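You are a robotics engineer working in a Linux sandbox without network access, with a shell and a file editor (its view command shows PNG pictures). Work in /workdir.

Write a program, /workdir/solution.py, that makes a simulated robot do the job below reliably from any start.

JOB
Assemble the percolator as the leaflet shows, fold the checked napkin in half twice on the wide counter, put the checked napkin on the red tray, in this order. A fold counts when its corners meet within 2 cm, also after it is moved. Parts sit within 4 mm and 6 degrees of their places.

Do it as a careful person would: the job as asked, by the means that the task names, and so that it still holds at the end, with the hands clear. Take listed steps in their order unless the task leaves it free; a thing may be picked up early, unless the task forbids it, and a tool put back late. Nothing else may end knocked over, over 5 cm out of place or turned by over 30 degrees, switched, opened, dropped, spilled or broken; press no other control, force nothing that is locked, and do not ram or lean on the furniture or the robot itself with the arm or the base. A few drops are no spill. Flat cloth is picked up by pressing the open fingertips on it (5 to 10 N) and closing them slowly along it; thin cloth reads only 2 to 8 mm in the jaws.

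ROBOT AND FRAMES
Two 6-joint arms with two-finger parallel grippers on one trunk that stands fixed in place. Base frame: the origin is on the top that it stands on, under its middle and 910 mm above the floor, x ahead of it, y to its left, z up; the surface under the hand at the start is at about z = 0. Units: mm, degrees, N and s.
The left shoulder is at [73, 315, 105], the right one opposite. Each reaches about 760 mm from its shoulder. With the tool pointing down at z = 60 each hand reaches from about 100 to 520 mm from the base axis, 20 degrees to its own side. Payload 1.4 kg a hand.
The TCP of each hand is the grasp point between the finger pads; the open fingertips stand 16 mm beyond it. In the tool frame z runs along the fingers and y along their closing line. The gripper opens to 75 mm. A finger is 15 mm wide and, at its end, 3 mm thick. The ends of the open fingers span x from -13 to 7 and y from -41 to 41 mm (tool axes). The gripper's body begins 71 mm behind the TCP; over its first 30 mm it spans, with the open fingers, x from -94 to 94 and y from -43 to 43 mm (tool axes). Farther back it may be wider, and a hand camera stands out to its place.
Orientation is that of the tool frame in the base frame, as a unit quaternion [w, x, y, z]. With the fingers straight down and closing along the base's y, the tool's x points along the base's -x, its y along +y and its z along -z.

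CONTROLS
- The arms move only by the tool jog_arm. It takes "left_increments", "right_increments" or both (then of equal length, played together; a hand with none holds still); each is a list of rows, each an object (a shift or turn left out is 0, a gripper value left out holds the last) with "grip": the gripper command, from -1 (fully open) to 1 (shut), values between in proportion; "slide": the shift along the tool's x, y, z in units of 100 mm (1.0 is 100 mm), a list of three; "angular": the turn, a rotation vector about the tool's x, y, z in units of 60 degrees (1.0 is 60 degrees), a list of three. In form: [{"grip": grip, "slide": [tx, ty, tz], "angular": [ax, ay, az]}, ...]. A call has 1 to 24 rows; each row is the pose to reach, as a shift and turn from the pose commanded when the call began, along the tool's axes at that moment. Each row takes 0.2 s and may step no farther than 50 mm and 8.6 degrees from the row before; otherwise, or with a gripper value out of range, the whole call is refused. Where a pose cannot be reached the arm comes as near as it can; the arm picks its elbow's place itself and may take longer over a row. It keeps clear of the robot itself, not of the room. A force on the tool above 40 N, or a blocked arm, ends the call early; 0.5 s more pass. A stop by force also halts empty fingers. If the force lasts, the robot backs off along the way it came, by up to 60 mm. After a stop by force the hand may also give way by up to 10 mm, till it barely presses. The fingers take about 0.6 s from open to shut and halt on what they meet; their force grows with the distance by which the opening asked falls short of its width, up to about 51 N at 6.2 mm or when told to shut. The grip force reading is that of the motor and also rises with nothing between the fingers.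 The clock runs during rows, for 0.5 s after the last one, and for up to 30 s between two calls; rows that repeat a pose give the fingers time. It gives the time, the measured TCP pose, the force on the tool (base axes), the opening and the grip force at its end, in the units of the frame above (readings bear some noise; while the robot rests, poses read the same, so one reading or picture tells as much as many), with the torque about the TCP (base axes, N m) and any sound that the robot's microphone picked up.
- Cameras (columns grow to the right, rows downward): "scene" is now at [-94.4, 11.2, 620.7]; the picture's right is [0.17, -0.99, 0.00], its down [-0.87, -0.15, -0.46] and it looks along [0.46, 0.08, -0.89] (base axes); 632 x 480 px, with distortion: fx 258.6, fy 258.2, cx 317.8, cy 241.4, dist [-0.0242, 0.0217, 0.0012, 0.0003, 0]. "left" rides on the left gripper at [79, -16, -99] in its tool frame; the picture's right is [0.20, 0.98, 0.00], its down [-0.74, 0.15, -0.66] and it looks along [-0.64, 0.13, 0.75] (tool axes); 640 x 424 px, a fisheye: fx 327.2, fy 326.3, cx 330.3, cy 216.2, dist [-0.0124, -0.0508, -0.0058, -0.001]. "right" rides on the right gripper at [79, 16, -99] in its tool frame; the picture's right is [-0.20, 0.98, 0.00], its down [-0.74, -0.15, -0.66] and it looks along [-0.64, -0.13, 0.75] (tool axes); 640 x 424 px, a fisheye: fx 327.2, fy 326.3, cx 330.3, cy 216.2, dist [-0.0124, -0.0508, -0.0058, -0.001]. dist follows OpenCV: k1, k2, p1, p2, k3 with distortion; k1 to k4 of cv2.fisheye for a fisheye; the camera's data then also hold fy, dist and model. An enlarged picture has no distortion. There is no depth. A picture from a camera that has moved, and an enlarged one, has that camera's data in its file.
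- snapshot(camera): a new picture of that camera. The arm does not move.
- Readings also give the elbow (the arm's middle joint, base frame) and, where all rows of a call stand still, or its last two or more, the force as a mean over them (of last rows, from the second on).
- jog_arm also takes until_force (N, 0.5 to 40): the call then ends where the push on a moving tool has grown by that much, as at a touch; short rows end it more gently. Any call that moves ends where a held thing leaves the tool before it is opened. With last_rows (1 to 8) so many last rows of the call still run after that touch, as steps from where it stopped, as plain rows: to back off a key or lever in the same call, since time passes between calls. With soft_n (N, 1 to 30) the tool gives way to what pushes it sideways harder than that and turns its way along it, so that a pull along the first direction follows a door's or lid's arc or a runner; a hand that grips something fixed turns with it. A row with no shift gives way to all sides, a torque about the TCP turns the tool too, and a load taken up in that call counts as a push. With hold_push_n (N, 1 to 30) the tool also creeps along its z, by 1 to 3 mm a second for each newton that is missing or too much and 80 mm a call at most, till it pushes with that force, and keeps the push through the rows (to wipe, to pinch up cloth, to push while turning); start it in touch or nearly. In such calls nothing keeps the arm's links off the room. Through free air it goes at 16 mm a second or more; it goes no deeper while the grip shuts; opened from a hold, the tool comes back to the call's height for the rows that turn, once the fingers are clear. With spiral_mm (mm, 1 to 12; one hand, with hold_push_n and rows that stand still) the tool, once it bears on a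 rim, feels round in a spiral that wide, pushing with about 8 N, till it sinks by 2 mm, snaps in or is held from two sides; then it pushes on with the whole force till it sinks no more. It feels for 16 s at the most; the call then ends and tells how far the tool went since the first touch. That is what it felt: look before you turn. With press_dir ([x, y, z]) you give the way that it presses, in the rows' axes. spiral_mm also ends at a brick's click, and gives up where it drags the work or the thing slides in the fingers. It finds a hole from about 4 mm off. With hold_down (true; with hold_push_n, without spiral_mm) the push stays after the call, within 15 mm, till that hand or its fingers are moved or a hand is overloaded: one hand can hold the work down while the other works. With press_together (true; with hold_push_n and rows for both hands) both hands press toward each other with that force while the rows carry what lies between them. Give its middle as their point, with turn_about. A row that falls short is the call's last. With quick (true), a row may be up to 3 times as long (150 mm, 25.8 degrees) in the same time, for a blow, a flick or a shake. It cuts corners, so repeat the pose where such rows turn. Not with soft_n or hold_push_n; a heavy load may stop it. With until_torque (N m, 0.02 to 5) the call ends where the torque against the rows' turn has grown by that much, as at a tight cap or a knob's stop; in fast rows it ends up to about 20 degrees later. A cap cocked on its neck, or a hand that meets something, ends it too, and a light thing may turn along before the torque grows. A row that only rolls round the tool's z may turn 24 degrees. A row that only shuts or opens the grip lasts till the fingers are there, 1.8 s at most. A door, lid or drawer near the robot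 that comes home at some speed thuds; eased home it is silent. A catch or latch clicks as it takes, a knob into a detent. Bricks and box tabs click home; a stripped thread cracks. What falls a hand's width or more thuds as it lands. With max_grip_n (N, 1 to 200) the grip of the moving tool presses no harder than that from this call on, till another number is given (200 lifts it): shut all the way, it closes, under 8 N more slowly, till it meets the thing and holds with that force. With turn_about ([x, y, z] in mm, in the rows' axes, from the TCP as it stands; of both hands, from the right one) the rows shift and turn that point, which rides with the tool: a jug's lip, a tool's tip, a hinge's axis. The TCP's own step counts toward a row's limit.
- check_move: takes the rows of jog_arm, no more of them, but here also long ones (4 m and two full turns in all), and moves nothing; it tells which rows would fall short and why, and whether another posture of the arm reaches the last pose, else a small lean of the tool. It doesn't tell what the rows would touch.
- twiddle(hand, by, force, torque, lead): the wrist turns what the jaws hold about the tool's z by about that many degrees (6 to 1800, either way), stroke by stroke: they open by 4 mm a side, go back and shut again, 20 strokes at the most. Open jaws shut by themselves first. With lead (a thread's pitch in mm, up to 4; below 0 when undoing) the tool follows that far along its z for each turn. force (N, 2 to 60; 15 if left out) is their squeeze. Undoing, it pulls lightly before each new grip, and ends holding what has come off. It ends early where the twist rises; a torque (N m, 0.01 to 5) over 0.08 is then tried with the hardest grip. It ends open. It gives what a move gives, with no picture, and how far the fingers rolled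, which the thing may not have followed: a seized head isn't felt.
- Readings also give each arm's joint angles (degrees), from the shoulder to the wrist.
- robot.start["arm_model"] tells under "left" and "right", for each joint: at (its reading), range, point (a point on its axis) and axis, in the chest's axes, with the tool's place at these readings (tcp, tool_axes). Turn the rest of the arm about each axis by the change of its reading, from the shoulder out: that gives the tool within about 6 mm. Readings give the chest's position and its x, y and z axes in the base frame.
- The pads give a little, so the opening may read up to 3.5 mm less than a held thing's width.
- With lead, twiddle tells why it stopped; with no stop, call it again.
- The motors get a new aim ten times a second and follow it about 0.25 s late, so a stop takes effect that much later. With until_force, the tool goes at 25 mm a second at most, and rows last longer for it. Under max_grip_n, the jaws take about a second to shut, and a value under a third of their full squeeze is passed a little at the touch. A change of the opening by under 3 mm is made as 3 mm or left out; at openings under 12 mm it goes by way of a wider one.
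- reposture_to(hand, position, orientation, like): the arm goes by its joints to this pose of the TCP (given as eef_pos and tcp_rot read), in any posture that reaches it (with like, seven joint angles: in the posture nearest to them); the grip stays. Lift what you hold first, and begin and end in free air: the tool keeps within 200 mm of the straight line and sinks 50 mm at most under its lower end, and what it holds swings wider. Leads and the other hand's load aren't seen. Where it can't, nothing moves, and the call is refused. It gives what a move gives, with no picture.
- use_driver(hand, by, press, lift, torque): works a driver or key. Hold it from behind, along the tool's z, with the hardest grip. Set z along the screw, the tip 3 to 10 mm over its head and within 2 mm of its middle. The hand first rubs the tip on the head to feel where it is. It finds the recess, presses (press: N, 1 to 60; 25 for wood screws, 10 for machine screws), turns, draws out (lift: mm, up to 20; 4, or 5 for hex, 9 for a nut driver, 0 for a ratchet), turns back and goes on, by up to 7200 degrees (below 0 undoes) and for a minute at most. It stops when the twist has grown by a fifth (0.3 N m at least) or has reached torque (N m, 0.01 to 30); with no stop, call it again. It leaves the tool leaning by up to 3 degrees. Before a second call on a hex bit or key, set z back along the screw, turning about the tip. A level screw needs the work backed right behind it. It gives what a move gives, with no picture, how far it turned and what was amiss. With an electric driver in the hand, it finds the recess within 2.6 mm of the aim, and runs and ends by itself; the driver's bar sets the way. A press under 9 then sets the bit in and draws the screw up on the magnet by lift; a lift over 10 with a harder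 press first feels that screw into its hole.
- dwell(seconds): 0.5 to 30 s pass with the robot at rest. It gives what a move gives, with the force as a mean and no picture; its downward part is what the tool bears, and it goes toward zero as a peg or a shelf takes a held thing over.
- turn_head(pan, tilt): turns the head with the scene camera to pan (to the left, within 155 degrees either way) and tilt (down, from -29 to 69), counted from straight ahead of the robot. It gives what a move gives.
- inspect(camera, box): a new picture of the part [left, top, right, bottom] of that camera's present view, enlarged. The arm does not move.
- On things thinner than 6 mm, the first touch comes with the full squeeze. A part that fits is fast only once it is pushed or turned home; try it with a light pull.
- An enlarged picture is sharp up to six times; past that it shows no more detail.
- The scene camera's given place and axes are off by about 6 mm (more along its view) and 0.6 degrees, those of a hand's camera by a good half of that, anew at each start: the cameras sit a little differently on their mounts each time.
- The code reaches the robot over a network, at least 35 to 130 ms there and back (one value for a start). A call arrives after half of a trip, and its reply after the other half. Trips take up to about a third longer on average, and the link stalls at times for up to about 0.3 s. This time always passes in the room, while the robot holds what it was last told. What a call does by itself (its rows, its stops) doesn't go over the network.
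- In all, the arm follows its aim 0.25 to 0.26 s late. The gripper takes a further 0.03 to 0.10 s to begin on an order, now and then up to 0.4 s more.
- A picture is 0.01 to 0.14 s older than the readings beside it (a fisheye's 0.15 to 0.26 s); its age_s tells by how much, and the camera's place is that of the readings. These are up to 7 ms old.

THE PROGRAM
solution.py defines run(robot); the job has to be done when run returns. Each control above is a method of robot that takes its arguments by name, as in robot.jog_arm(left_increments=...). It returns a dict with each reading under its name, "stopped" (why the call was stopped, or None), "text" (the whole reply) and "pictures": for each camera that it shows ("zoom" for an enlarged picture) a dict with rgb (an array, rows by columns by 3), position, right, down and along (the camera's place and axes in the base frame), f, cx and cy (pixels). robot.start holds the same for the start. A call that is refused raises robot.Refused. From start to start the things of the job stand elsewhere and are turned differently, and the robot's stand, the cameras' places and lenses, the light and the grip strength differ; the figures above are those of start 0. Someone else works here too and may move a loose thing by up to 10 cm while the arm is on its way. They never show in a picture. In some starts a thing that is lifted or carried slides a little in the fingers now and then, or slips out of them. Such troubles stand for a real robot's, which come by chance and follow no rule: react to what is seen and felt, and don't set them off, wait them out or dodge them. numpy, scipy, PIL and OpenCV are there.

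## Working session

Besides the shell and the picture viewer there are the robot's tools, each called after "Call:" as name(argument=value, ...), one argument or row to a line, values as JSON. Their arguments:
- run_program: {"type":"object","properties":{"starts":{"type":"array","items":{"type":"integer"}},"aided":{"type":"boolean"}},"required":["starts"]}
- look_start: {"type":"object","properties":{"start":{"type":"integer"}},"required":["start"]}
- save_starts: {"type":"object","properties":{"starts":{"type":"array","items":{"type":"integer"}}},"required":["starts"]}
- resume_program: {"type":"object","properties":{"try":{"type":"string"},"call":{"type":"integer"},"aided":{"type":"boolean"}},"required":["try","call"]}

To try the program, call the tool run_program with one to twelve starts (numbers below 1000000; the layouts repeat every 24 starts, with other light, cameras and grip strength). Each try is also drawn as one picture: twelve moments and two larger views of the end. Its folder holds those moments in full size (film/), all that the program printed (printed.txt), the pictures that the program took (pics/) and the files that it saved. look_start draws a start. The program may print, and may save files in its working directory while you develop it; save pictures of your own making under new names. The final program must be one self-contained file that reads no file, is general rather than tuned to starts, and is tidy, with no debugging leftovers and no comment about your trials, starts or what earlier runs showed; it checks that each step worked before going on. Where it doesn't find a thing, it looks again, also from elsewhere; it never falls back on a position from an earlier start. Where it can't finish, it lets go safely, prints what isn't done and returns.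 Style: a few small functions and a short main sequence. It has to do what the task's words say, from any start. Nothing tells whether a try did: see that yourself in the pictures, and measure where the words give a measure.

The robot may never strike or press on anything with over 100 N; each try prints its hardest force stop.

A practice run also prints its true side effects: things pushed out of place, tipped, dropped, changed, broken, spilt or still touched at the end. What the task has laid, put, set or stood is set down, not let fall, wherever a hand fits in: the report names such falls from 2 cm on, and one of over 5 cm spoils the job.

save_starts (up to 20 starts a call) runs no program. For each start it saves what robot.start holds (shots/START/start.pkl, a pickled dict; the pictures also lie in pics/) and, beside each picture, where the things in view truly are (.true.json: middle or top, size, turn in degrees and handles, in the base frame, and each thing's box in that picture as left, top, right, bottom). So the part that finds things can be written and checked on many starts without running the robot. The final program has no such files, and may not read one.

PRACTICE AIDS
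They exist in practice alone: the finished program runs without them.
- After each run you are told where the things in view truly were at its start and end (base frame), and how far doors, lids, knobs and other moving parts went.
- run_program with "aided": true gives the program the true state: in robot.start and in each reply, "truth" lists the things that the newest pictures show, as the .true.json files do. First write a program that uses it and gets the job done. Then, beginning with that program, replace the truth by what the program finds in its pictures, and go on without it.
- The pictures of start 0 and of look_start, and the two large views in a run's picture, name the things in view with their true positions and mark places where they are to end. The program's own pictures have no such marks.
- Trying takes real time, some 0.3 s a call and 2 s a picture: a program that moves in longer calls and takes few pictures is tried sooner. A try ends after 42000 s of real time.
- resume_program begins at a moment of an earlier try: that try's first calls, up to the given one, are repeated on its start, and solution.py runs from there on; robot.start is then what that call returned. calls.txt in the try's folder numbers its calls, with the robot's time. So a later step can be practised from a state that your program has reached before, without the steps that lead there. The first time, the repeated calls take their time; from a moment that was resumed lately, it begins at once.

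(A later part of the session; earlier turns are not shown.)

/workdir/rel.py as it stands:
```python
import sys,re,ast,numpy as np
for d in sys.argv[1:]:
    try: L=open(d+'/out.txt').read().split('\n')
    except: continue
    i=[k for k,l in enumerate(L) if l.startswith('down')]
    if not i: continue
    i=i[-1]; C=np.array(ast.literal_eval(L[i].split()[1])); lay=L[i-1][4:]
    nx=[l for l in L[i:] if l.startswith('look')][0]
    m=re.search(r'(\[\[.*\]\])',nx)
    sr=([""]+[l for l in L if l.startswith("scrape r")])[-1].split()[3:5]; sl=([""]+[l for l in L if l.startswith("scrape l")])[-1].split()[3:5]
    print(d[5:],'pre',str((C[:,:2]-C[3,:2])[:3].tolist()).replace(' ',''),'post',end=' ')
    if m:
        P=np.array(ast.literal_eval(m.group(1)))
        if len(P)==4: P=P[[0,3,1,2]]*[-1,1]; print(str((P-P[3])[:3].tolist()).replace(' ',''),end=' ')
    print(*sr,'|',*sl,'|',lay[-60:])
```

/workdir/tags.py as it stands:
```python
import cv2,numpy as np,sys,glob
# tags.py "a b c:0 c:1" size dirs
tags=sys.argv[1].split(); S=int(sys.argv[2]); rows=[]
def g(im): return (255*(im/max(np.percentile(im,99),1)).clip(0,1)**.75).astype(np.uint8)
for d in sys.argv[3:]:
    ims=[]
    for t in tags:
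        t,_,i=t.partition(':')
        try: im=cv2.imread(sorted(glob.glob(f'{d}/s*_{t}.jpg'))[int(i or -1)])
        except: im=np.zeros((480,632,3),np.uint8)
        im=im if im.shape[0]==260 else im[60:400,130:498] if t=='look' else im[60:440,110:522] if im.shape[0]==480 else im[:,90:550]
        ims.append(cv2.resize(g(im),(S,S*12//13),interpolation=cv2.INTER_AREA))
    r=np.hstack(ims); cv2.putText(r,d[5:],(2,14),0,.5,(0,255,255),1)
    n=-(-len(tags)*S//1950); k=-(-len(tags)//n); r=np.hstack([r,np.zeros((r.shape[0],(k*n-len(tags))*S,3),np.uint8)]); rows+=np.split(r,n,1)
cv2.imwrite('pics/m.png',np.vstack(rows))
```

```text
truly, at the start (base frame, mm): percolator middle [402.0, 104.0, 58.0], turned -158.0 degrees; pump stem middle [337.0, 450.0, 56.0], turned 35.0 degrees; coil spring middle [316.0, 368.0, 12.0], turned 35.0 degrees; coffee strainer middle [230.0, 383.0, 22.0], turned 35.0 degrees; spreader disc middle [305.0, 275.0, 10.0], turned 35.0 degrees; percolator lid middle [403.0, 352.0, 24.0], turned 35.0 degrees; checked napkin middle [356.0, -162.0, 0.0], its own corners [[171.0, 7.0, 1.0], [190.0, -336.0, 1.0], [531.0, -324.0, 1.0], [513.0, 19.0, 1.0]], 100% lying open; wide counter top [400.0, 70.0, 0.0], turned -90.0 degrees; red tray top [322.0, 367.0, 4.0], turned 35.0 degrees; microwave door middle [481.0, -493.0, 144.0], turned to 0.0 degrees (shut 0.0, open 100.0); red tray middle [322.0, 367.0, 6.0], turned 35.0 degrees; microwave time dial middle [236.0, -468.0, 149.0], turned to 0.0 degrees (shut 0.0, open 330.0); microwave stop button middle [258.0, -477.0, 47.0], slid to -0.0 (shut 0.0, open 2.0); microwave start button middle [214.0, -477.0, 47.0], slid to -0.0 (shut 0.0, open 2.0); orange t-shirt middle [195.0, 794.0, 2.0], its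 own corners (two of the hem, then the upper outer ends) [[362.0, 1025.0, 2.0], [29.0, 1025.0, 2.0], [-57.0, 679.0, 3.0], [447.0, 679.0, 3.0]], the middle of its top edge [195.0, 591.0, 2.0], 100% lying open; microwave turntable middle [472.0, -663.0, 49.0], turned to 0.0 degrees (shut 0.0, open 90.0)
truly, at the end (base frame, mm): percolator middle [402.0, 104.0, 58.0], turned -158.0 degrees; pump stem middle [337.0, 450.0, 56.0], turned 35.0 degrees; coil spring middle [316.0, 368.0, 12.0], turned 35.0 degrees; coffee strainer middle [230.0, 383.0, 22.0], turned 35.0 degrees; spreader disc middle [305.0, 275.0, 10.0], turned 35.0 degrees; percolator lid middle [403.0, 352.0, 24.0], turned 35.0 degrees; checked napkin middle [333.0, -158.0, 4.0], its own corners [[257.0, -247.0, 9.0], [277.0, -246.0, 1.0], [267.0, -241.0, 1.0], [252.0, -241.0, 11.0]], 27% lying open; wide counter top [400.0, 70.0, 0.0], turned -90.0 degrees; red tray top [322.0, 367.0, 4.0], turned 35.0 degrees; microwave time dial middle [236.0, -468.0, 149.0], turned to 0.0 degrees (shut 0.0, open 330.0); microwave door middle [481.0, -493.0, 144.0], turned to 0.0 degrees (shut 0.0, open 100.0); microwave stop button middle [258.0, -477.0, 47.0], slid to -0.0 (shut 0.0, open 2.0); microwave start button middle [214.0, -477.0, 47.0], slid to -0.0 (shut 0.0, open 2.0); red tray middle [322.0, 367.0, 6.0], turned 35.0 degrees; glass dish middle [425.0, -678.0, 296.0], turned 180.0 degrees
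truly, parts that move: microwave door turns from 0 (shut) to 100 (open) degrees: 0 at the start, 0 to 0 on the way, 0 at the end; microwave time dial turns from 0 (shut) to 330 (open) degrees: 0 at the start, 0 to 0 on the way, 0 at the end; microwave stop button slides from 0 (shut) to 2 (open) mm: -0 at the start, -0 to -0 on the way, -0 at the end; microwave start button slides from 0 (shut) to 2 (open) mm: -0 at the start, -0 to -0 on the way, -0 at the end; microwave turntable turns from 0 (shut) to 90 (open) degrees: 0 at the start, 0 to 0 on the way, 0 at the end; toaster cancel button slides from 0 (shut) to 2 (open) mm: -0 at the start, -0 to -0 on the way, -0 at the end; toaster browning dial turns from 0 (shut) to 250 (open) degrees: 100 at the start, 100 to 100 on the way, 100 at the end

start 194: the program ran to its end; ended at 380 s after 299 calls; force stops 0; side effects: none; picture: runs/168_start194/film.png
truly, at the start (base frame, mm): percolator middle [431.0, 58.0, 58.0], turned 157.0 degrees; pump stem middle [255.0, 235.0, 56.0], turned 179.0 degrees; coil spring middle [320.0, 289.0, 12.0], turned 179.0 degrees; coffee strainer middle [381.0, 226.0, 22.0], turned 179.0 degrees; spreader disc middle [383.0, 358.0, 10.0], turned 179.0 degrees; percolator lid middle [259.0, 353.0, 24.0], turned 179.0 degrees; checked napkin middle [412.0, -269.0, 0.0], its own corners [[240.0, -87.0, 1.0], [234.0, -430.0, 1.0], [575.0, -442.0, 1.0], [582.0, -100.0, 1.0]], 100% lying open; wide counter top [400.0, 20.0, 0.0], turned -90.0 degrees; red tray top [316.0, 294.0, 4.0], turned 179.0 degrees; red tray middle [316.0, 294.0, 6.0], turned 179.0 degrees; microwave door middle [481.0, -543.0, 144.0], turned to 0.0 degrees (shut 0.0, open 100.0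); microwave time dial middle [236.0, -518.0, 149.0], turned to 0.0 degrees (shut 0.0, open 330.0); microwave stop button middle [258.0, -527.0, 47.0], slid to -0.0 (shut 0.0, open 2.0); microwave start button middle [214.0, -527.0, 47.0], slid to -0.0 (shut 0.0, open 2.0); percolator leaflet middle [741.0, 104.0, 133.0], turned -89.0 degrees; splint basket middle [630.0, 630.0, 43.0], turned -180.0 degrees
truly, at the end (base frame, mm): percolator middle [431.0, 58.0, 58.0], turned 157.0 degrees; pump stem middle [255.0, 235.0, 56.0], turned 179.0 degrees; coil spring middle [320.0, 289.0, 12.0], turned 179.0 degrees; coffee strainer middle [381.0, 226.0, 22.0], turned 179.0 degrees; spreader disc middle [383.0, 358.0, 10.0], turned 179.0 degrees; percolator lid middle [259.0, 353.0, 24.0], turned 179.0 degrees; checked napkin middle [338.0, -256.0, 5.0], its own corners [[244.0, -316.0, 10.0], [261.0, -306.0, 1.0], [256.0, -320.0, 1.0], [244.0, -326.0, 15.0]], 29% lying open; wide counter top [400.0, 20.0, 0.0], turned -90.0 degrees; red tray top [316.0, 294.0, 4.0], turned 179.0 degrees; microwave time dial middle [236.0, -518.0, 149.0], turned to 0.0 degrees (shut 0.0, open 330.0); microwave door middle [481.0, -543.0, 144.0], turned to 0.0 degrees (shut 0.0, open 100.0); red tray middle [316.0, 294.0, 6.0], turned 179.0 degrees; microwave stop button middle [258.0, -527.0, 47.0], slid to -0.0 (shut 0.0, open 2.0); microwave start button middle [214.0, -527.0, 47.0], slid to -0.0 (shut 0.0, open 2.0)
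truly, parts that move: microwave door turns from 0 (shut) to 100 (open) degrees: 0 at the start, 0 to 0 on the way, 0 at the end; microwave time dial turns from 0 (shut) to 330 (open) degrees: 0 at the start, 0 to 0 on the way, 0 at the end; microwave stop button slides from 0 (shut) to 2 (open) mm: -0 at the start, -0 to -0 on the way, -0 at the end; microwave start button slides from 0 (shut) to 2 (open) mm: -0 at the start, -0 to -0 on the way, -0 at the end; microwave turntable turns from 0 (shut) to 90 (open) degrees: 0 at the start, 0 to 0 on the way, 0 at the end; toaster cancel button slides from 0 (shut) to 2 (open) mm: -0 at the start, -0 to -0 on the way, -0 at the end; toaster lever slides from 0 (shut) to 76 (open) mm: -0 at the start, -0 to -0 on the way, -0 at the end; toaster browning dial turns from 0 (shut) to 250 (open) degrees: 100 at the start, 100 to 100 on the way, 100 at the end

start 168: the program ran to its end; ended at 344 s after 265 calls; force stops 0; side effects: none; picture: runs/168_start168/film.png
truly, at the start (base frame, mm): percolator middle [365.0, 108.0, 58.0], turned 176.0 degrees; pump stem middle [224.0, 380.0, 56.0], turned 122.0 degrees; coil spring middle [305.0, 354.0, 12.0], turned 122.0 degrees; coffee strainer middle [285.0, 269.0, 22.0], turned 122.0 degrees; spreader disc middle [397.0, 338.0, 10.0], turned 122.0 degrees; percolator lid middle [326.0, 440.0, 24.0], turned 122.0 degrees; checked napkin middle [422.0, -206.0, 0.0], its own corners [[238.0, -36.0, 1.0], [255.0, -379.0, 1.0], [597.0, -368.0, 1.0], [579.0, -26.0, 1.0]], 100% lying open; wide counter top [400.0, 70.0, 0.0], turned -90.0 degrees; red tray top [307.0, 360.0, 4.0], turned 122.0 degrees; red tray middle [307.0, 360.0, 6.0], turned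 122.0 degrees; microwave door middle [481.0, -493.0, 144.0], turned to 0.0 degrees (shut 0.0, open 100.0); microwave time dial middle [236.0, -468.0, 149.0], turned to 0.0 degrees (shut 0.0, open 330.0); microwave stop button middle [258.0, -477.0, 47.0], slid to -0.0 (shut 0.0, open 2.0); microwave start button middle [214.0, -477.0, 47.0], slid to -0.0 (shut 0.0, open 2.0); orange t-shirt middle [195.0, 794.0, 2.0], its own corners (two of the hem, then the upper outer ends) [[362.0, 1025.0, 2.0], [29.0, 1025.0, 2.0], [-57.0, 679.0, 3.0], [447.0, 679.0, 3.0]], the middle of its top edge [195.0, 591.0, 2.0], 100% lying open; microwave turntable middle [472.0, -663.0, 49.0], turned to 0.0 degrees (shut 0.0, open 90.0)
truly, at the end (base frame, mm): percolator middle [365.0, 108.0, 58.0], turned 176.0 degrees; pump stem middle [224.0, 380.0, 56.0], turned 122.0 degrees; coil spring middle [305.0, 354.0, 12.0], turned 122.0 degrees; coffee strainer middle [285.0, 269.0, 22.0], turned 122.0 degrees; spreader disc middle [397.0, 338.0, 10.0], turned 122.0 degrees; percolator lid middle [326.0, 440.0, 24.0], turned 122.0 degrees; checked napkin middle [344.0, -181.0, 6.0], its own corners [[279.0, -266.0, 7.0], [284.0, -266.0, 1.0], [275.0, -265.0, 1.0], [276.0, -262.0, 10.0]], 26% lying open; wide counter top [400.0, 70.0, 0.0], turned -90.0 degrees; red tray top [307.0, 360.0, 4.0], turned 122.0 degrees; microwave time dial middle [236.0, -468.0, 149.0], turned to 0.0 degrees (shut 0.0, open 330.0); microwave door middle [481.0, -493.0, 144.0], turned to 0.0 degrees (shut 0.0, open 100.0); microwave stop button middle [258.0, -477.0, 47.0], slid to -0.0 (shut 0.0, open 2.0); red tray middle [307.0, 360.0, 6.0], turned 122.0 degrees; microwave start button middle [214.0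, -477.0, 47.0], slid to -0.0 (shut 0.0, open 2.0); glass dish middle [425.0, -678.0, 296.0], turned 180.0 degrees
truly, parts that move: microwave door turns from 0 (shut) to 100 (open) degrees: 0 at the start, 0 to 0 on the way, 0 at the end; microwave time dial turns from 0 (shut) to 330 (open) degrees: 0 at the start, 0 to 0 on the way, 0 at the end; microwave stop button slides from 0 (shut) to 2 (open) mm: -0 at the start, -0 to -0 on the way, -0 at the end; microwave start button slides from 0 (shut) to 2 (open) mm: -0 at the start, -0 to -0 on the way, -0 at the end; microwave turntable turns from 0 (shut) to 90 (open) degrees: 0 at the start, 0 to 0 on the way, 0 at the end; toaster cancel button slides from 0 (shut) to 2 (open) mm: -0 at the start, -0 to -0 on the way, -0 at the end; toaster browning dial turns from 0 (shut) to 250 (open) degrees: 100 at the start, 100 to 100 on the way, 100 at the end; back bar stool seat turns from -90 (shut) to 90 (open) degrees: 0 at the start, 0 to 0 on the way, 0 at the end

start 145: the program ran to its end; ended at 358 s after 261 calls; force stops 0; side effects: none; picture: runs/168_start145/film.png
truly, at the start (base frame, mm): percolator middle [271.0, 50.0, 58.0], turned -2.0 degrees; pump stem middle [380.0, 369.0, 56.0], turned 3.0 degrees; coil spring middle [319.0, 310.0, 12.0], turned 3.0 degrees; coffee strainer middle [254.0, 368.0, 22.0], turned 3.0 degrees; spreader disc middle [261.0, 237.0, 10.0], turned 3.0 degrees; percolator lid middle [385.0, 251.0, 24.0], turned 3.0 degrees; checked napkin middle [390.0, -229.0, 0.0], its own corners [[187.0, -82.0, 1.0], [245.0, -421.0, 1.0], [583.0, -370.0, 1.0], [525.0, -31.0, 1.0]], 100% lying open; wide counter top [400.0, 20.0, 0.0], turned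 -90.0 degrees; red tray top [324.0, 306.0, 4.0], turned 3.0 degrees; red tray middle [324.0, 306.0, 6.0], turned 3.0 degrees; microwave door middle [481.0, -543.0, 144.0], turned to 0.0 degrees (shut 0.0, open 100.0); microwave time dial middle [236.0, -518.0, 149.0], turned to 0.0 degrees (shut 0.0, open 330.0); microwave stop button middle [258.0, -527.0, 47.0], slid to -0.0 (shut 0.0, open 2.0); microwave start button middle [214.0, -527.0, 47.0], slid to -0.0 (shut 0.0, open 2.0); percolator leaflet middle [699.0, 154.0, 133.0], turned -96.0 degrees; splint basket middle [630.0, 630.0, 43.0], turned -180.0 degrees
truly, at the end (base frame, mm): percolator middle [271.0, 50.0, 58.0], turned -2.0 degrees; pump stem middle [380.0, 369.0, 56.0], turned 3.0 degrees; coil spring middle [319.0, 310.0, 12.0], turned 3.0 degrees; coffee strainer middle [254.0, 368.0, 22.0], turned 3.0 degrees; spreader disc middle [261.0, 237.0, 10.0], turned 3.0 degrees; percolator lid middle [385.0, 251.0, 24.0], turned 3.0 degrees; checked napkin middle [419.0, -237.0, 4.0], its own corners [[328.0, -292.0, 9.0], [327.0, -279.0, 1.0], [313.0, -284.0, 2.0], [331.0, -294.0, 10.0]], 29% lying open; wide counter top [400.0, 20.0, 0.0], turned -90.0 degrees; red tray top [324.0, 306.0, 4.0], turned 3.0 degrees; microwave time dial middle [236.0, -518.0, 149.0], turned to 0.0 degrees (shut 0.0, open 330.0); microwave door middle [481.0, -543.0, 144.0], turned to 0.0 degrees (shut 0.0, open 100.0); red tray middle [324.0, 306.0, 6.0], turned 3.0 degrees; microwave stop button middle [258.0, -527.0, 47.0], slid to -0.0 (shut 0.0, open 2.0); microwave start button middle [214.0, -527.0, 47.0], slid to -0.0 (shut 0.0, open 2.0); glass dish middle [425.0, -728.0, 296.0], turned 180.0 degrees
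truly, parts that move: microwave door turns from 0 (shut) to 100 (open) degrees: 0 at the start, 0 to 0 on the way, 0 at the end; microwave time dial turns from 0 (shut) to 330 (open) degrees: 0 at the start, 0 to 0 on the way, 0 at the end; microwave stop button slides from 0 (shut) to 2 (open) mm: -0 at the start, -0 to -0 on the way, -0 at the end; microwave start button slides from 0 (shut) to 2 (open) mm: -0 at the start, -0 to -0 on the way, -0 at the end; microwave turntable turns from 0 (shut) to 90 (open) degrees: 0 at the start, 0 to 0 on the way, 0 at the end; toaster cancel button slides from 0 (shut) to 2 (open) mm: -0 at the start, -0 to -0 on the way, -0 at the end; toaster browning dial turns from 0 (shut) to 250 (open) degrees: 100 at the start, 100 to 100 on the way, 100 at the end; back bar stool seat turns from -90 (shut) to 90 (open) degrees: 0 at the start, 0 to 0 on the way, 0 at the end

start 159: the program ran to its end; ended at 313 s after 240 calls; force stops 0; side effects: none; picture: runs/168_start159/film.png
truly, at the start (base frame, mm): percolator middle [431.0, 76.0, 58.0], turned 178.0 degrees; pump stem middle [247.0, 307.0, 56.0], turned -166.0 degrees; coil spring middle [296.0, 377.0, 12.0], turned -166.0 degrees; coffee strainer middle [371.0, 331.0, 22.0], turned -166.0 degrees; spreader disc middle [340.0, 459.0, 10.0], turned -166.0 degrees; percolator lid middle [222.0, 422.0, 24.0], turned -166.0 degrees; checked napkin middle [406.0, -187.0, 0.0], its own corners [[267.0, 22.0, 1.0], [203.0, -315.0, 1.0], [537.0, -386.0, 1.0], [602.0, -49.0, 1.0]], 100% lying open; wide counter top [400.0, 70.0, 0.0], turned -90.0 degrees; red tray top [292.0, 380.0, 4.0], turned -166.0 degrees; red tray middle [292.0, 380.0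, 6.0], turned -166.0 degrees; microwave door middle [481.0, -493.0, 144.0], turned to 0.0 degrees (shut 0.0, open 100.0); microwave time dial middle [236.0, -468.0, 149.0], turned to 0.0 degrees (shut 0.0, open 330.0); microwave stop button middle [258.0, -477.0, 47.0], slid to -0.0 (shut 0.0, open 2.0); microwave start button middle [214.0, -477.0, 47.0], slid to -0.0 (shut 0.0, open 2.0); orange t-shirt middle [195.0, 794.0, 2.0], its own corners (two of the hem, then the upper outer ends) [[362.0, 1025.0, 2.0], [29.0, 1025.0, 2.0], [-57.0, 679.0, 3.0], [447.0, 679.0, 3.0]], the middle of its top edge [195.0, 591.0, 2.0], 100% lying open; microwave turntable middle [472.0, -663.0, 49.0], turned to 0.0 degrees (shut 0.0, open 90.0)
truly, at the end (base frame, mm): percolator middle [431.0, 76.0, 58.0], turned 178.0 degrees; pump stem middle [247.0, 307.0, 56.0], turned -166.0 degrees; coil spring middle [296.0, 377.0, 12.0], turned -166.0 degrees; coffee strainer middle [371.0, 331.0, 22.0], turned -166.0 degrees; spreader disc middle [340.0, 459.0, 10.0], turned -166.0 degrees; percolator lid middle [222.0, 422.0, 24.0], turned -166.0 degrees; checked napkin middle [338.0, -228.0, 5.0], its own corners [[252.0, -289.0, 11.0], [259.0, -299.0, 1.0], [250.0, -298.0, 2.0], [255.0, -292.0, 11.0]], 26% lying open; wide counter top [400.0, 70.0, 0.0], turned -90.0 degrees; red tray top [292.0, 380.0, 4.0], turned -166.0 degrees; microwave time dial middle [236.0, -468.0, 149.0], turned to 0.0 degrees (shut 0.0, open 330.0); microwave door middle [481.0, -493.0, 144.0], turned to 0.0 degrees (shut 0.0, open 100.0); microwave stop button middle [258.0, -477.0, 47.0], slid to -0.0 (shut 0.0, open 2.0); red tray middle [292.0, 380.0, 6.0], turned -166.0 degrees; microwave start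 button middle [214.0, -477.0, 47.0], slid to -0.0 (shut 0.0, open 2.0); glass dish middle [425.0, -678.0, 296.0], turned 180.0 degrees
truly, parts that move: microwave door turns from 0 (shut) to 100 (open) degrees: 0 at the start, 0 to 0 on the way, 0 at the end; microwave time dial turns from 0 (shut) to 330 (open) degrees: 0 at the start, 0 to 0 on the way, 0 at the end; microwave stop button slides from 0 (shut) to 2 (open) mm: -0 at the start, -0 to -0 on the way, -0 at the end; microwave start button slides from 0 (shut) to 2 (open) mm: -0 at the start, -0 to -0 on the way, -0 at the end; microwave turntable turns from 0 (shut) to 90 (open) degrees: 0 at the start, 0 to 0 on the way, 0 at the end; toaster cancel button slides from 0 (shut) to 2 (open) mm: -0 at the start, -0 to -0 on the way, -0 at the end; toaster browning dial turns from 0 (shut) to 250 (open) degrees: 100 at the start, 100 to 100 on the way, 100 at the end; toaster lever slides from 0 (shut) to 76 (open) mm: -0 at the start, -0 to -0 on the way, -0 at the end

start 164: the program ran to its end; ended at 480 s after 361 calls; force stops 0; side effects: none; picture: runs/168_start164/film.png
truly, at the start (base frame, mm): percolator middle [371.0, 115.0, 58.0], turned -5.0 degrees; pump stem middle [443.0, 285.0, 56.0], turned -95.0 degrees; coil spring middle [392.0, 354.0, 12.0], turned -95.0 degrees; coffee strainer middle [459.0, 410.0, 22.0], turned -95.0 degrees; spreader disc middle [328.0, 421.0, 10.0], turned -95.0 degrees; percolator lid middle [325.0, 297.0, 24.0], turned -95.0 degrees; checked napkin middle [362.0, -205.0, 0.0], its own corners [[216.0, -2.0, 1.0], [164.0, -341.0, 1.0], [500.0, -399.0, 1.0], [553.0, -60.0, 1.0]], 100% lying open; wide counter top [400.0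, 70.0, 0.0], turned -90.0 degrees; red tray top [388.0, 350.0, 4.0], turned -95.0 degrees; red tray middle [388.0, 350.0, 6.0], turned -95.0 degrees; microwave door middle [481.0, -493.0, 144.0], turned to 0.0 degrees (shut 0.0, open 100.0); microwave time dial middle [236.0, -468.0, 149.0], turned to 0.0 degrees (shut 0.0, open 330.0); microwave stop button middle [258.0, -477.0, 47.0], slid to -0.0 (shut 0.0, open 2.0); microwave start button middle [214.0, -477.0, 47.0], slid to -0.0 (shut 0.0, open 2.0); percolator leaflet middle [692.0, 249.0, 133.0], turned -83.0 degrees; microwave turntable middle [472.0, -663.0, 49.0], turned to 0.0 degrees (shut 0.0, open 90.0)
truly, at the end (base frame, mm): percolator middle [371.0, 115.0, 58.0], turned -5.0 degrees; pump stem middle [443.0, 285.0, 56.0], turned -95.0 degrees; coil spring middle [392.0, 354.0, 12.0], turned -95.0 degrees; coffee strainer middle [459.0, 410.0, 22.0], turned -95.0 degrees; spreader disc middle [328.0, 421.0, 10.0], turned -95.0 degrees; percolator lid middle [325.0, 297.0, 24.0], turned -95.0 degrees; checked napkin middle [281.0, -216.0, 7.0], its own corners [[223.0, -274.0, 21.0], [209.0, -294.0, 1.0], [198.0, -290.0, 2.0], [221.0, -258.0, 26.0]], 26% lying open; wide counter top [400.0, 70.0, 0.0], turned -90.0 degrees; red tray top [388.0, 350.0, 4.0], turned -95.0 degrees; microwave time dial middle [236.0, -468.0, 149.0], turned to 0.0 degrees (shut 0.0, open 330.0); microwave door middle [481.0, -493.0, 144.0], turned to -0.0 degrees (shut 0.0, open 100.0); microwave stop button middle [258.0, -477.0, 47.0], slid to -0.0 (shut 0.0, open 2.0); microwave start button middle [214.0, -477.0, 47.0], slid to -0.0 (shut 0.0, open 2.0); red tray middle [388.0, 350.0, 6.0], turned -95.0 degrees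; glass dish middle [425.0, -678.0, 296.0], turned 180.0 degrees
truly, parts that move: microwave door turns from 0 (shut) to 100 (open) degrees: 0 at the start, 0 to 0 on the way, -0 at the end; microwave time dial turns from 0 (shut) to 330 (open) degrees: 0 at the start, 0 to 0 on the way, 0 at the end; microwave stop button slides from 0 (shut) to 2 (open) mm: -0 at the start, -0 to -0 on the way, -0 at the end; microwave start button slides from 0 (shut) to 2 (open) mm: -0 at the start, -0 to -0 on the way, -0 at the end; microwave turntable turns from 0 (shut) to 90 (open) degrees: 0 at the start, 0 to 0 on the way, 0 at the end; toaster cancel button slides from 0 (shut) to 2 (open) mm: -0 at the start, -0 to -0 on the way, -0 at the end; toaster browning dial turns from 0 (shut) to 250 (open) degrees: 100 at the start, 100 to 100 on the way, 100 at the end; toaster lever slides from 0 (shut) to 76 (open) mm: -0 at the start, -0 to -0 on the way, -0 at the end
Trying again: the fingers miss the middle of the napkin
Trying again: the fingers miss the middle of the napkin

start 177: the program ran to its end; ended at 342 s after 257 calls; force stops 0; side effects: none; picture: runs/168_start177/film.png
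truly, at the start (base frame, mm): percolator middle [412.0, 113.0, 58.0], turned 174.0 degrees; pump stem middle [229.0, 399.0, 56.0], turned 104.0 degrees; coil spring middle [299.0, 351.0, 12.0], turned 104.0 degrees; coffee strainer middle [253.0, 276.0, 22.0], turned 104.0 degrees; spreader disc middle [381.0, 307.0, 10.0], turned 104.0 degrees; percolator lid middle [344.0, 426.0, 24.0], turned 104.0 degrees; checked napkin middle [390.0, -178.0, 0.0], its own corners [[193.0, -23.0, 1.0], [237.0, -364.0, 1.0], [577.0, -326.0, 1.0], [533.0, 14.0, 1.0]], 100% lying open; wide counter top [400.0, 70.0, 0.0], turned -90.0 degrees; red tray top [301.0, 355.0, 4.0], turned 104.0 degrees; microwave door middle [481.0, -493.0, 144.0], turned to 0.0 degrees (shut 0.0, open 100.0); red tray middle [301.0, 355.0, 6.0], turned 104.0 degrees; microwave time dial middle [236.0, -468.0, 149.0], turned to 0.0 degrees (shut 0.0, open 330.0); microwave stop button middle [258.0, -477.0, 47.0], slid to -0.0 (shut 0.0, open 2.0); microwave start button middle [214.0, -477.0, 47.0], slid to -0.0 (shut 0.0, open 2.0); orange t-shirt middle [195.0, 794.0, 2.0], its own corners (two of the hem, then the upper outer ends) [[362.0, 1025.0, 2.0], [29.0, 1025.0, 2.0], [-57.0, 679.0, 3.0], [447.0, 679.0, 3.0]], the middle of its top edge [195.0, 591.0, 2.0], 100% lying open; microwave turntable middle [472.0, -663.0, 49.0], turned to 0.0 degrees (shut 0.0, open 90.0)
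truly, at the end (base frame, mm): percolator middle [412.0, 113.0, 58.0], turned 174.0 degrees; pump stem middle [229.0, 399.0, 56.0], turned 104.0 degrees; coil spring middle [299.0, 351.0, 12.0], turned 104.0 degrees; coffee strainer middle [253.0, 276.0, 22.0], turned 104.0 degrees; spreader disc middle [381.0, 307.0, 10.0], turned 104.0 degrees; percolator lid middle [344.0, 426.0, 24.0], turned 104.0 degrees; checked napkin middle [313.0, -232.0, 5.0], its own corners [[203.0, -260.0, 9.0], [226.0, -258.0, 1.0], [209.0, -243.0, 1.0], [191.0, -245.0, 14.0]], 30% lying open; wide counter top [400.0, 70.0, 0.0], turned -90.0 degrees; red tray top [301.0, 355.0, 4.0], turned 104.0 degrees; microwave time dial middle [236.0, -468.0, 149.0], turned to 0.0 degrees (shut 0.0, open 330.0); microwave door middle [481.0, -493.0, 144.0], turned to 0.0 degrees (shut 0.0, open 100.0); microwave stop button middle [258.0, -477.0, 47.0], slid to -0.0 (shut 0.0, open 2.0); glass dish middle [425.0, -678.0, 296.0], turned 180.0 degrees; red tray middle [301.0, 355.0, 6.0], turned 104.0 degrees; microwave start button middle [214.0, -477.0, 47.0], slid to -0.0 (shut 0.0, open 2.0)
truly, parts that move: microwave door turns from 0 (shut) to 100 (open) degrees: 0 at the start, 0 to 0 on the way, 0 at the end; microwave time dial turns from 0 (shut) to 330 (open) degrees: 0 at the start, 0 to 0 on the way, 0 at the end; microwave stop button slides from 0 (shut) to 2 (open) mm: -0 at the start, -0 to -0 on the way, -0 at the end; microwave start button slides from 0 (shut) to 2 (open) mm: -0 at the start, -0 to -0 on the way, -0 at the end; microwave turntable turns from 0 (shut) to 90 (open) degrees: 0 at the start, 0 to 0 on the way, 0 at the end; toaster cancel button slides from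 0 (shut) to 2 (open) mm: -0 at the start, -0 to -0 on the way, -0 at the end; toaster browning dial turns from 0 (shut) to 250 (open) degrees: 100 at the start, 100 to 100 on the way, 100 at the end; back bar stool seat turns from -90 (shut) to 90 (open) degrees: 0 at the start, 0 to 0 on the way, 0 at the end

start 171: the program ran to its end; ended at 283 s after 210 calls; force stops 0; side effects: none; picture: runs/168_start171/film.png
truly, at the start (base frame, mm): percolator middle [441.0, 120.0, 58.0], turned -131.0 degrees; pump stem middle [281.0, 349.0, 56.0], turned -178.0 degrees; coffee strainer middle [407.0, 349.0, 22.0], turned -178.0 degrees; spreader disc middle [402.0, 480.0, 10.0], turned -178.0 degrees; percolator lid middle [278.0, 467.0, 24.0], turned -178.0 degrees; checked napkin middle [392.0, -166.0, 0.0], its own corners [[164.0, -63.0, 1.0], [288.0, -384.0, 1.0], [609.0, -266.0, 1.0], [486.0, 54.0, 1.0]], 100% lying open; wide counter top [400.0, 70.0, 0.0], turned -90.0 degrees; red tray top [339.0, 412.0, 4.0], turned -178.0 degrees; red tray middle [339.0, 412.0, 6.0], turned -178.0 degrees; microwave door middle [481.0, -493.0, 144.0], turned to 0.0 degrees (shut 0.0, open 100.0); microwave time dial middle [236.0, -468.0, 149.0], turned to 0.0 degrees (shut 0.0, open 330.0); microwave stop button middle [258.0, -477.0, 47.0], slid to -0.0 (shut 0.0, open 2.0); microwave start button middle [214.0, -477.0, 47.0], slid to -0.0 (shut 0.0, open 2.0); orange t-shirt middle [195.0, 794.0, 2.0], its own corners (two of the hem, then the upper outer ends) [[362.0, 1025.0, 2.0], [29.0, 1025.0, 2.0], [-57.0, 679.0, 3.0], [447.0, 679.0, 3.0]], the middle of its top edge [195.0, 591.0, 2.0], 100% lying open; microwave turntable middle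 [472.0, -663.0, 49.0], turned to 0.0 degrees (shut 0.0, open 90.0)
truly, at the end (base frame, mm): percolator middle [441.0, 120.0, 58.0], turned -131.0 degrees; pump stem middle [281.0, 349.0, 56.0], turned -178.0 degrees; coffee strainer middle [407.0, 349.0, 22.0], turned -178.0 degrees; spreader disc middle [402.0, 480.0, 10.0], turned -178.0 degrees; percolator lid middle [278.0, 467.0, 24.0], turned -178.0 degrees; checked napkin middle [324.0, -171.0, 5.0], its own corners [[232.0, -213.0, 11.0], [246.0, -219.0, 1.0], [226.0, -206.0, 1.0], [234.0, -217.0, 19.0]], 27% lying open; wide counter top [400.0, 70.0, 0.0], turned -90.0 degrees; red tray top [339.0, 412.0, 4.0], turned -178.0 degrees; microwave time dial middle [236.0, -468.0, 149.0], turned to 0.0 degrees (shut 0.0, open 330.0); microwave door middle [481.0, -493.0, 144.0], turned to 0.0 degrees (shut 0.0, open 100.0); microwave stop button middle [258.0, -477.0, 47.0], slid to -0.0 (shut 0.0, open 2.0); microwave start button middle [214.0, -477.0, 47.0], slid to -0.0 (shut 0.0, open 2.0); red tray middle [339.0, 412.0, 6.0], turned -178.0 degrees; glass dish middle [425.0, -678.0, 296.0], turned 180.0 degrees
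truly, parts that move: microwave door turns from 0 (shut) to 100 (open) degrees: 0 at the start, 0 to 0 on the way, 0 at the end; microwave time dial turns from 0 (shut) to 330 (open) degrees: 0 at the start, 0 to 0 on the way, 0 at the end; microwave stop button slides from 0 (shut) to 2 (open) mm: -0 at the start, -0 to -0 on the way, -0 at the end; microwave start button slides from 0 (shut) to 2 (open) mm: -0 at the start, -0 to -0 on the way, -0 at the end; microwave turntable turns from 0 (shut) to 90 (open) degrees: 0 at the start, 0 to 0 on the way, 0 at the end; toaster cancel button slides from 0 (shut) to 2 (open) mm: -0 at the start, -0 to -0 on the way, -0 at the end; toaster browning dial turns from 0 (shut) to 250 (open) degrees: 100 at the start, 100 to 100 on the way, 100 at the end

start 176: the program ran to its end; ended at 321 s after 233 calls; force stops 0; side effects: none; picture: runs/168_start176/film.png
truly, at the start (base frame, mm): percolator middle [333.0, 38.0, 58.0], turned 175.0 degrees; pump stem middle [242.0, 242.0, 56.0], turned 173.0 degrees; coil spring middle [312.0, 290.0, 12.0], turned 173.0 degrees; coffee strainer middle [366.0, 221.0, 22.0], turned 173.0 degrees; spreader disc middle [382.0, 352.0, 10.0], turned 173.0 degrees; percolator lid middle [258.0, 359.0, 24.0], turned 173.0 degrees; checked napkin middle [330.0, -194.0, 0.0], its own corners [[121.0, -56.0, 1.0], [193.0, -391.0, 1.0], [529.0, -326.0, 1.0], [457.0, 9.0, 1.0]], 100% lying open; wide counter top [350.0, 20.0, 0.0], turned -90.0 degrees; red tray top [309.0, 294.0, 4.0], turned 173.0 degrees; red tray middle [309.0, 294.0, 6.0], turned 173.0 degrees; microwave door middle [431.0, -543.0, 144.0], turned to 0.0 degrees (shut 0.0, open 100.0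); microwave stop button middle [208.0, -527.0, 47.0], slid to -0.0 (shut 0.0, open 2.0); microwave time dial middle [186.0, -518.0, 149.0], turned to 0.0 degrees (shut 0.0, open 330.0); percolator leaflet middle [671.0, 124.0, 133.0], turned -88.0 degrees; microwave start button middle [164.0, -527.0, 47.0], slid to -0.0 (shut 0.0, open 2.0); splint basket middle [580.0, 630.0, 43.0], turned -180.0 degrees
truly, at the end (base frame, mm): percolator middle [333.0, 38.0, 58.0], turned 175.0 degrees; pump stem middle [242.0, 242.0, 56.0], turned 173.0 degrees; coil spring middle [312.0, 290.0, 12.0], turned 173.0 degrees; coffee strainer middle [366.0, 221.0, 22.0], turned 173.0 degrees; spreader disc middle [382.0, 352.0, 10.0], turned 173.0 degrees; percolator lid middle [258.0, 359.0, 24.0], turned 173.0 degrees; checked napkin middle [344.0, -246.0, 4.0], its own corners [[268.0, -327.0, 9.0], [266.0, -323.0, 1.0], [264.0, -320.0, 1.0], [271.0, -315.0, 9.0]], 27% lying open; microwave time dial middle [186.0, -518.0, 149.0], turned to 0.0 degrees (shut 0.0, open 330.0); microwave door middle [431.0, -543.0, 144.0], turned to 0.0 degrees (shut 0.0, open 100.0); red tray middle [309.0, 294.0, 6.0], turned 173.0 degrees; microwave stop button middle [208.0, -527.0, 47.0], slid to -0.0 (shut 0.0, open 2.0); microwave start button middle [164.0, -527.0, 47.0], slid to -0.0 (shut 0.0, open 2.0); glass dish middle [375.0, -728.0, 296.0], turned 180.0 degrees
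truly, parts that move: microwave door turns from 0 (shut) to 100 (open) degrees: 0 at the start, 0 to 0 on the way, 0 at the end; microwave stop button slides from 0 (shut) to 2 (open) mm: -0 at the start, -0 to -0 on the way, -0 at the end; microwave time dial turns from 0 (shut) to 330 (open) degrees: 0 at the start, 0 to 0 on the way, 0 at the end; microwave start button slides from 0 (shut) to 2 (open) mm: -0 at the start, -0 to -0 on the way, -0 at the end; toaster cancel button slides from 0 (shut) to 2 (open) mm: -0 at the start, -0 to -0 on the way, -0 at the end; microwave turntable turns from 0 (shut) to 90 (open) degrees: 0 at the start, 0 to 0 on the way, 0 at the end; toaster browning dial turns from 0 (shut) to 250 (open) degrees: 100 at the start, 100 to 100 on the way, 100 at the end; back bar stool seat turns from -90 (shut) to 90 (open) degrees: 0 at the start, 0 to 0 on the way, 0 at the end
```

```bash
cd /workdir; python3 rel.py runs/168_* 2>&1 | sed 's/168_start//' | cut -c1-190; for s in 205 164 177 171 194 145; do echo == $s; grep -h "^look.*gaps [0-9]\|^lops\|TROUBLE" runs/168_start$s/out.txt | sed 's/.*gaps/g/; s/ z .*//' | uniq | tr '\n' ';' | cut -c1-330; echo; done; grep "scrape" runs/168_start205/out.txt; python3 tags.py "L:0 L:1 R d:0 d:1 z" 240 runs/168_start{214,194,145,164,177,171}
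```

```text
145 pre [[-24,4],[-25,-7],[-13,5]] post [[-17,-2],[-20,-3],[-11,10]] 2.00 42 | 2.20 35 | ,37 -11@268:-6,13=-20,-16 -21@306:123,18 -21@306:17,14=-3,-3
159 pre [[-17,13],[-18,8],[-9,0]] post [[0,9],[-4,7],[-9,0]] 2.30 49 | 2.10 47 | +3@276:231,23 +2@274:162,18 +2@257:21,20=-0,-5
164 pre [[-27,18],[-30,16],[-10,-3]] post [[-23,19],[-19,35],[-11,-2]] 2.20 44 | 2.00 46 | -1@268:248,24 +0@271:157,9 +0@271:19,24=-10,-6
167 pre [[-14,6],[-17,4],[-11,-8]] post [[-1,-2],[-1,-2],[-10,-8]] 2.60 54 | 1.90 43 | -1@280:227,19 +1@283:157,7 +1@283:12,15=-5,-7
168 pre [[-11,12],[-15,7],[-8,-1]] post [[-4,-1],[-2,3],[-9,-1]] 2.30 48 | 1.70 38 | +1@267:242,27 +2@267:158,11 +2@270:10,15=-10,-15
171 pre [[-27,-3],[-27,-11],[-20,-13]] post [[-8,-4],[-12,-7],[-24,-4]] 2.20 35 | 1.80 44 | :167,27 -8@252:33,10=21,21 -16@265:145,29 -16@250:28,5=10,10
176 pre [[-16,10],[-18,8],[-2,-2]] post [[-4,-7],[-6,6],[-2,-3]] 2.50 54 | 2.20 43 | -1@273:234,20 +1@278:154,5 +1@270:26,13=3,8
177 pre [[-29,-31],[-32,-22],[-19,-13]] post [[-6,-17],[13,-13],[-23,-2]] 2.40 41 | 1.90 37 | :171,34 -9@249:0,13=-19,-19 -21@250:152,45 -31@230:35,12=0,0
194 pre [[-15,13],[-15,5],[-6,14]] post [[12,2],[10,-8],[-2,15]] 2.30 51 | 2.20 42 | -2@279:230,58 -9@267:169,29 -9@260:19,22=-6,-18
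214 pre [[-14,11],[-18,6],[-9,-5]] post [[10,-6],[15,0],[-10,-6]] 2.30 53 | 2.00 41 | -4@275:241,10 +1@281:153,1 +1@276:22,17=-8,-6
215 pre [[-16,8],[-18,3],[-11,-9]] post [[0,-5],[2,-3],[-11,-8]] 2.30 54 | 1.80 39 | -5@282:225,23 -3@285:156,8 -3@280:14,13=-5,-7
== 205
lopsided 0 -7.78;g 37 19 [[-4,-19],[30,-21]];g 37 20 [[-20,3],[-18,-32]];TROUBLE fold the fingers do not catch the corner;

== 164
lopsided 21.17 -0.91;TROUBLE fold the fingers miss the middle of the napkin;lopsided 23.63 -1.53;TROUBLE fold the fingers miss the middle of the napkin;lopsided 9.71 -6.14;g 10 13 [[-5,-11],[0,-10]];g 10 12 [[-11,5],[-10,-1]];g 32 35 17 12 45 46 [[10,6],[-2,-15],[-13,-13],[6,22]];

== 177
lopsided -0.18 -0.69;g 10 10 [[-5,-9],[1,-10]];g 11 12 [[-10,6],[-11,-1]];g 24 20 20 23 40 22 [[2,-9],[19,6],[-4,8],[-17,-5]];

== 171
lopsided 7.34 -1.30;g 11 13 [[-8,-10],[1,-11]];g 11 14 [[-11,8],[-11,-2]];g 18 14 9 24 22 23 [[-3,0],[13,0],[-11,4],[1,-3]];

== 194
lopsided 0.07 -2.95;g 12 9 [[-3,-8],[2,-12]];g 13 7 [[-7,2],[-13,-3]];g 22 16 11 15 30 19 [[-7,0],[7,13],[5,-2],[-5,-10]];

== 145
lopsided -8.35 0;g 11 10 [[-1,-10],[4,-10]];g 12 11 [[-11,1],[-11,-6]];g 15 18 4 15 18 22 [[5,-3],[-1,9],[-12,-1],[8,-4]];

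scrape r [7,2,(-21,12,4),(-25,22,5)] 1.90 0 [[-3,-68,54],[33,-6,17]]
scrape r [6,1,(-24,4,3),(-28,14,3)] 2.20 17 [[34,-6,-4],[60,-25,-6]]
scrape r [6,1,(-25,13,3),(-26,23,4)] 2.40 15 [[32,-5,-7],[60,-32,4]]
scrape r [7,0,(-25,3,2),(-29,16,3)] 1.90 10 [[32,-6,-2],[58,-30,9]]
scrape r [6,1,(-22,11,4),(-25,21,4)] 1.90 0 [[-1,-69,53],[37,-5,9]]
```

View /workdir/pics/m.png

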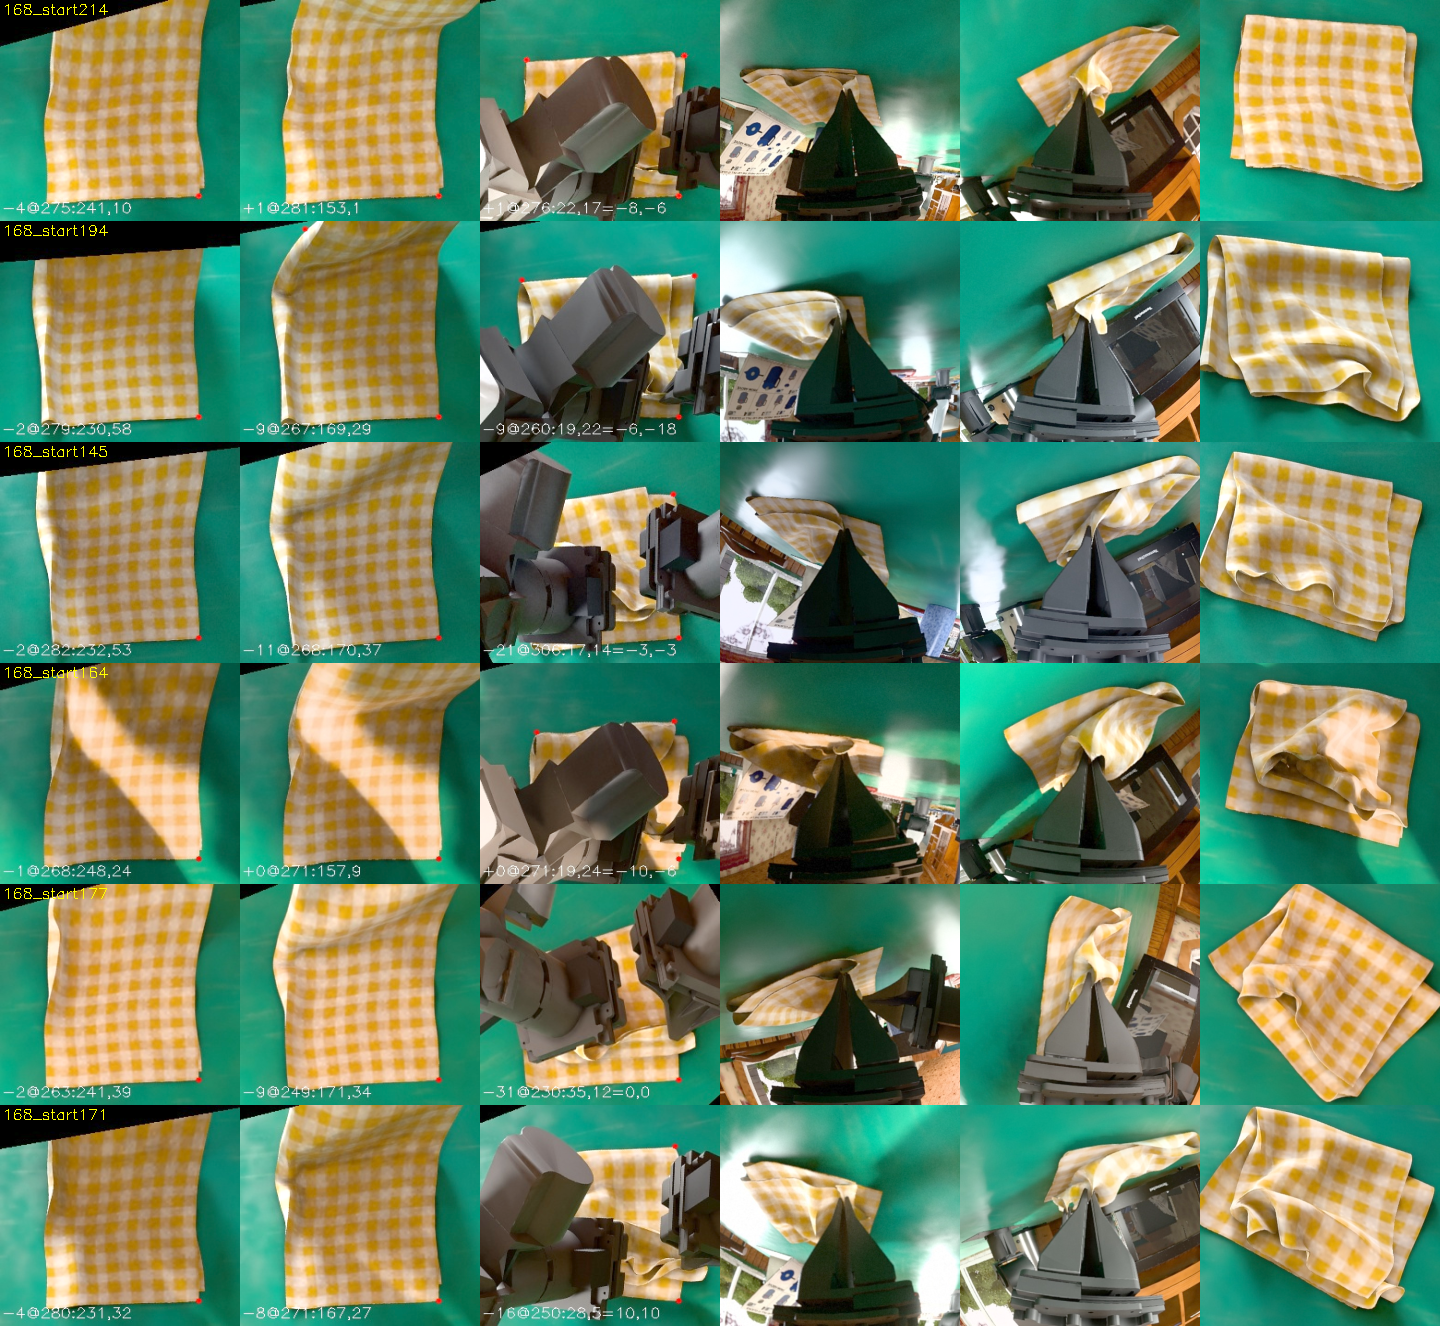

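```bash
cd /workdir && for s in 194 145 177 171 214 159 176; do echo == $s; grep -h "^arr" runs/168_start$s/out.txt | tail -1;  grep -h -A9 "^held" runs/168_start$s/out.txt | grep -v "^down\|^p \|^look" | cut -c1-150; done; python3 tags.py "look:-2 c A B C" 300 runs/168_start{194,145,177,159}
```

```text
== 194
arr 291 -208 0 21 > 295 -210 0 21
held [[38,15,37],[40,9,27],[334,-1,0],[338,-15,0]] [35 22 21] [ 24 130 31] # 268
span 102+0.3 109 111 113+0.8
lay -2@279:230,58 -9@267:169,29 -9@260:19,22=-6,-18
== 145
arr 309 -178 -4 15 > 295 -180 0 21
held [[35,25,24],[38,15,15],[331,-12,0],[338,-19,1]] [34 29 20] [ 58 118 22] # 210
span 85+-0.7 114 116+0.3 118+1.1
lay -2@282:232,53 -11@268:170,37 -11@268:-6,13=-20,-16 -21@306:123,18 -21@306:17,14=-3,-3
== 177
arr 293 -159 -3 21 > 295 -160 0 21
held [[38,8,33],[37,14,22],[330,-7,0],[341,-2,1]] [33 26 23] [ 37 123 17] # 213
span 88 95 98 100+0.9
tight 15 15 [ 40. -10. 0.] [-10. 60. 0.] 1.95
lay -2@263:241,39 -9@249:171,34 -9@249:0,13=-19,-19 -21@250:152,45 -31@230:35,12=0,0
== 171
arr 293 -160 2 21 > 295 -170 0 22
held [[33,24,28],[35,18,20],[325,-16,0],[336,-8,0]] [36 26 21] [ 39 129 16] # 165
span 97 108 110+0.5 112+1.0
lay -4@280:231,32 -8@271:167,27 -8@252:33,10=21,21 -16@265:145,29 -16@250:28,5=10,10
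== 214
arr 296 -165 -1 21 > 295 -170 0 21
held [[35,18,30],[36,15,20],[334,-5,0],[344,0,1]] [34 28 24] [ 45 132 16] # 221
span 97+0.5 112 115 117+1.0
lay -4@275:241,10 +1@281:153,1 +1@276:22,17=-8,-6
== 159
arr 291 -202 -3 19 > 295 -200 0 21
held [[35,22,26],[36,18,20],[336,-1,0],[344,-1,1]] [32 27 21] [ 51 140 22] # 205
span 101+-0.4 136 137+0.4 138+1.5
lay +3@276:231,23 +2@274:162,18 +2@257:21,20=-0,-5
== 176
arr 296 -236 -1 19 > 295 -240 0 19
held [[36,24,28],[37,24,22],[335,-1,0],[340,1,1]] [34 26 22] [ 47 146 17] # 201
span 113 121 123 125+1.2
lay -1@273:234,20 +1@278:154,5 +1@270:26,13=3,8
```

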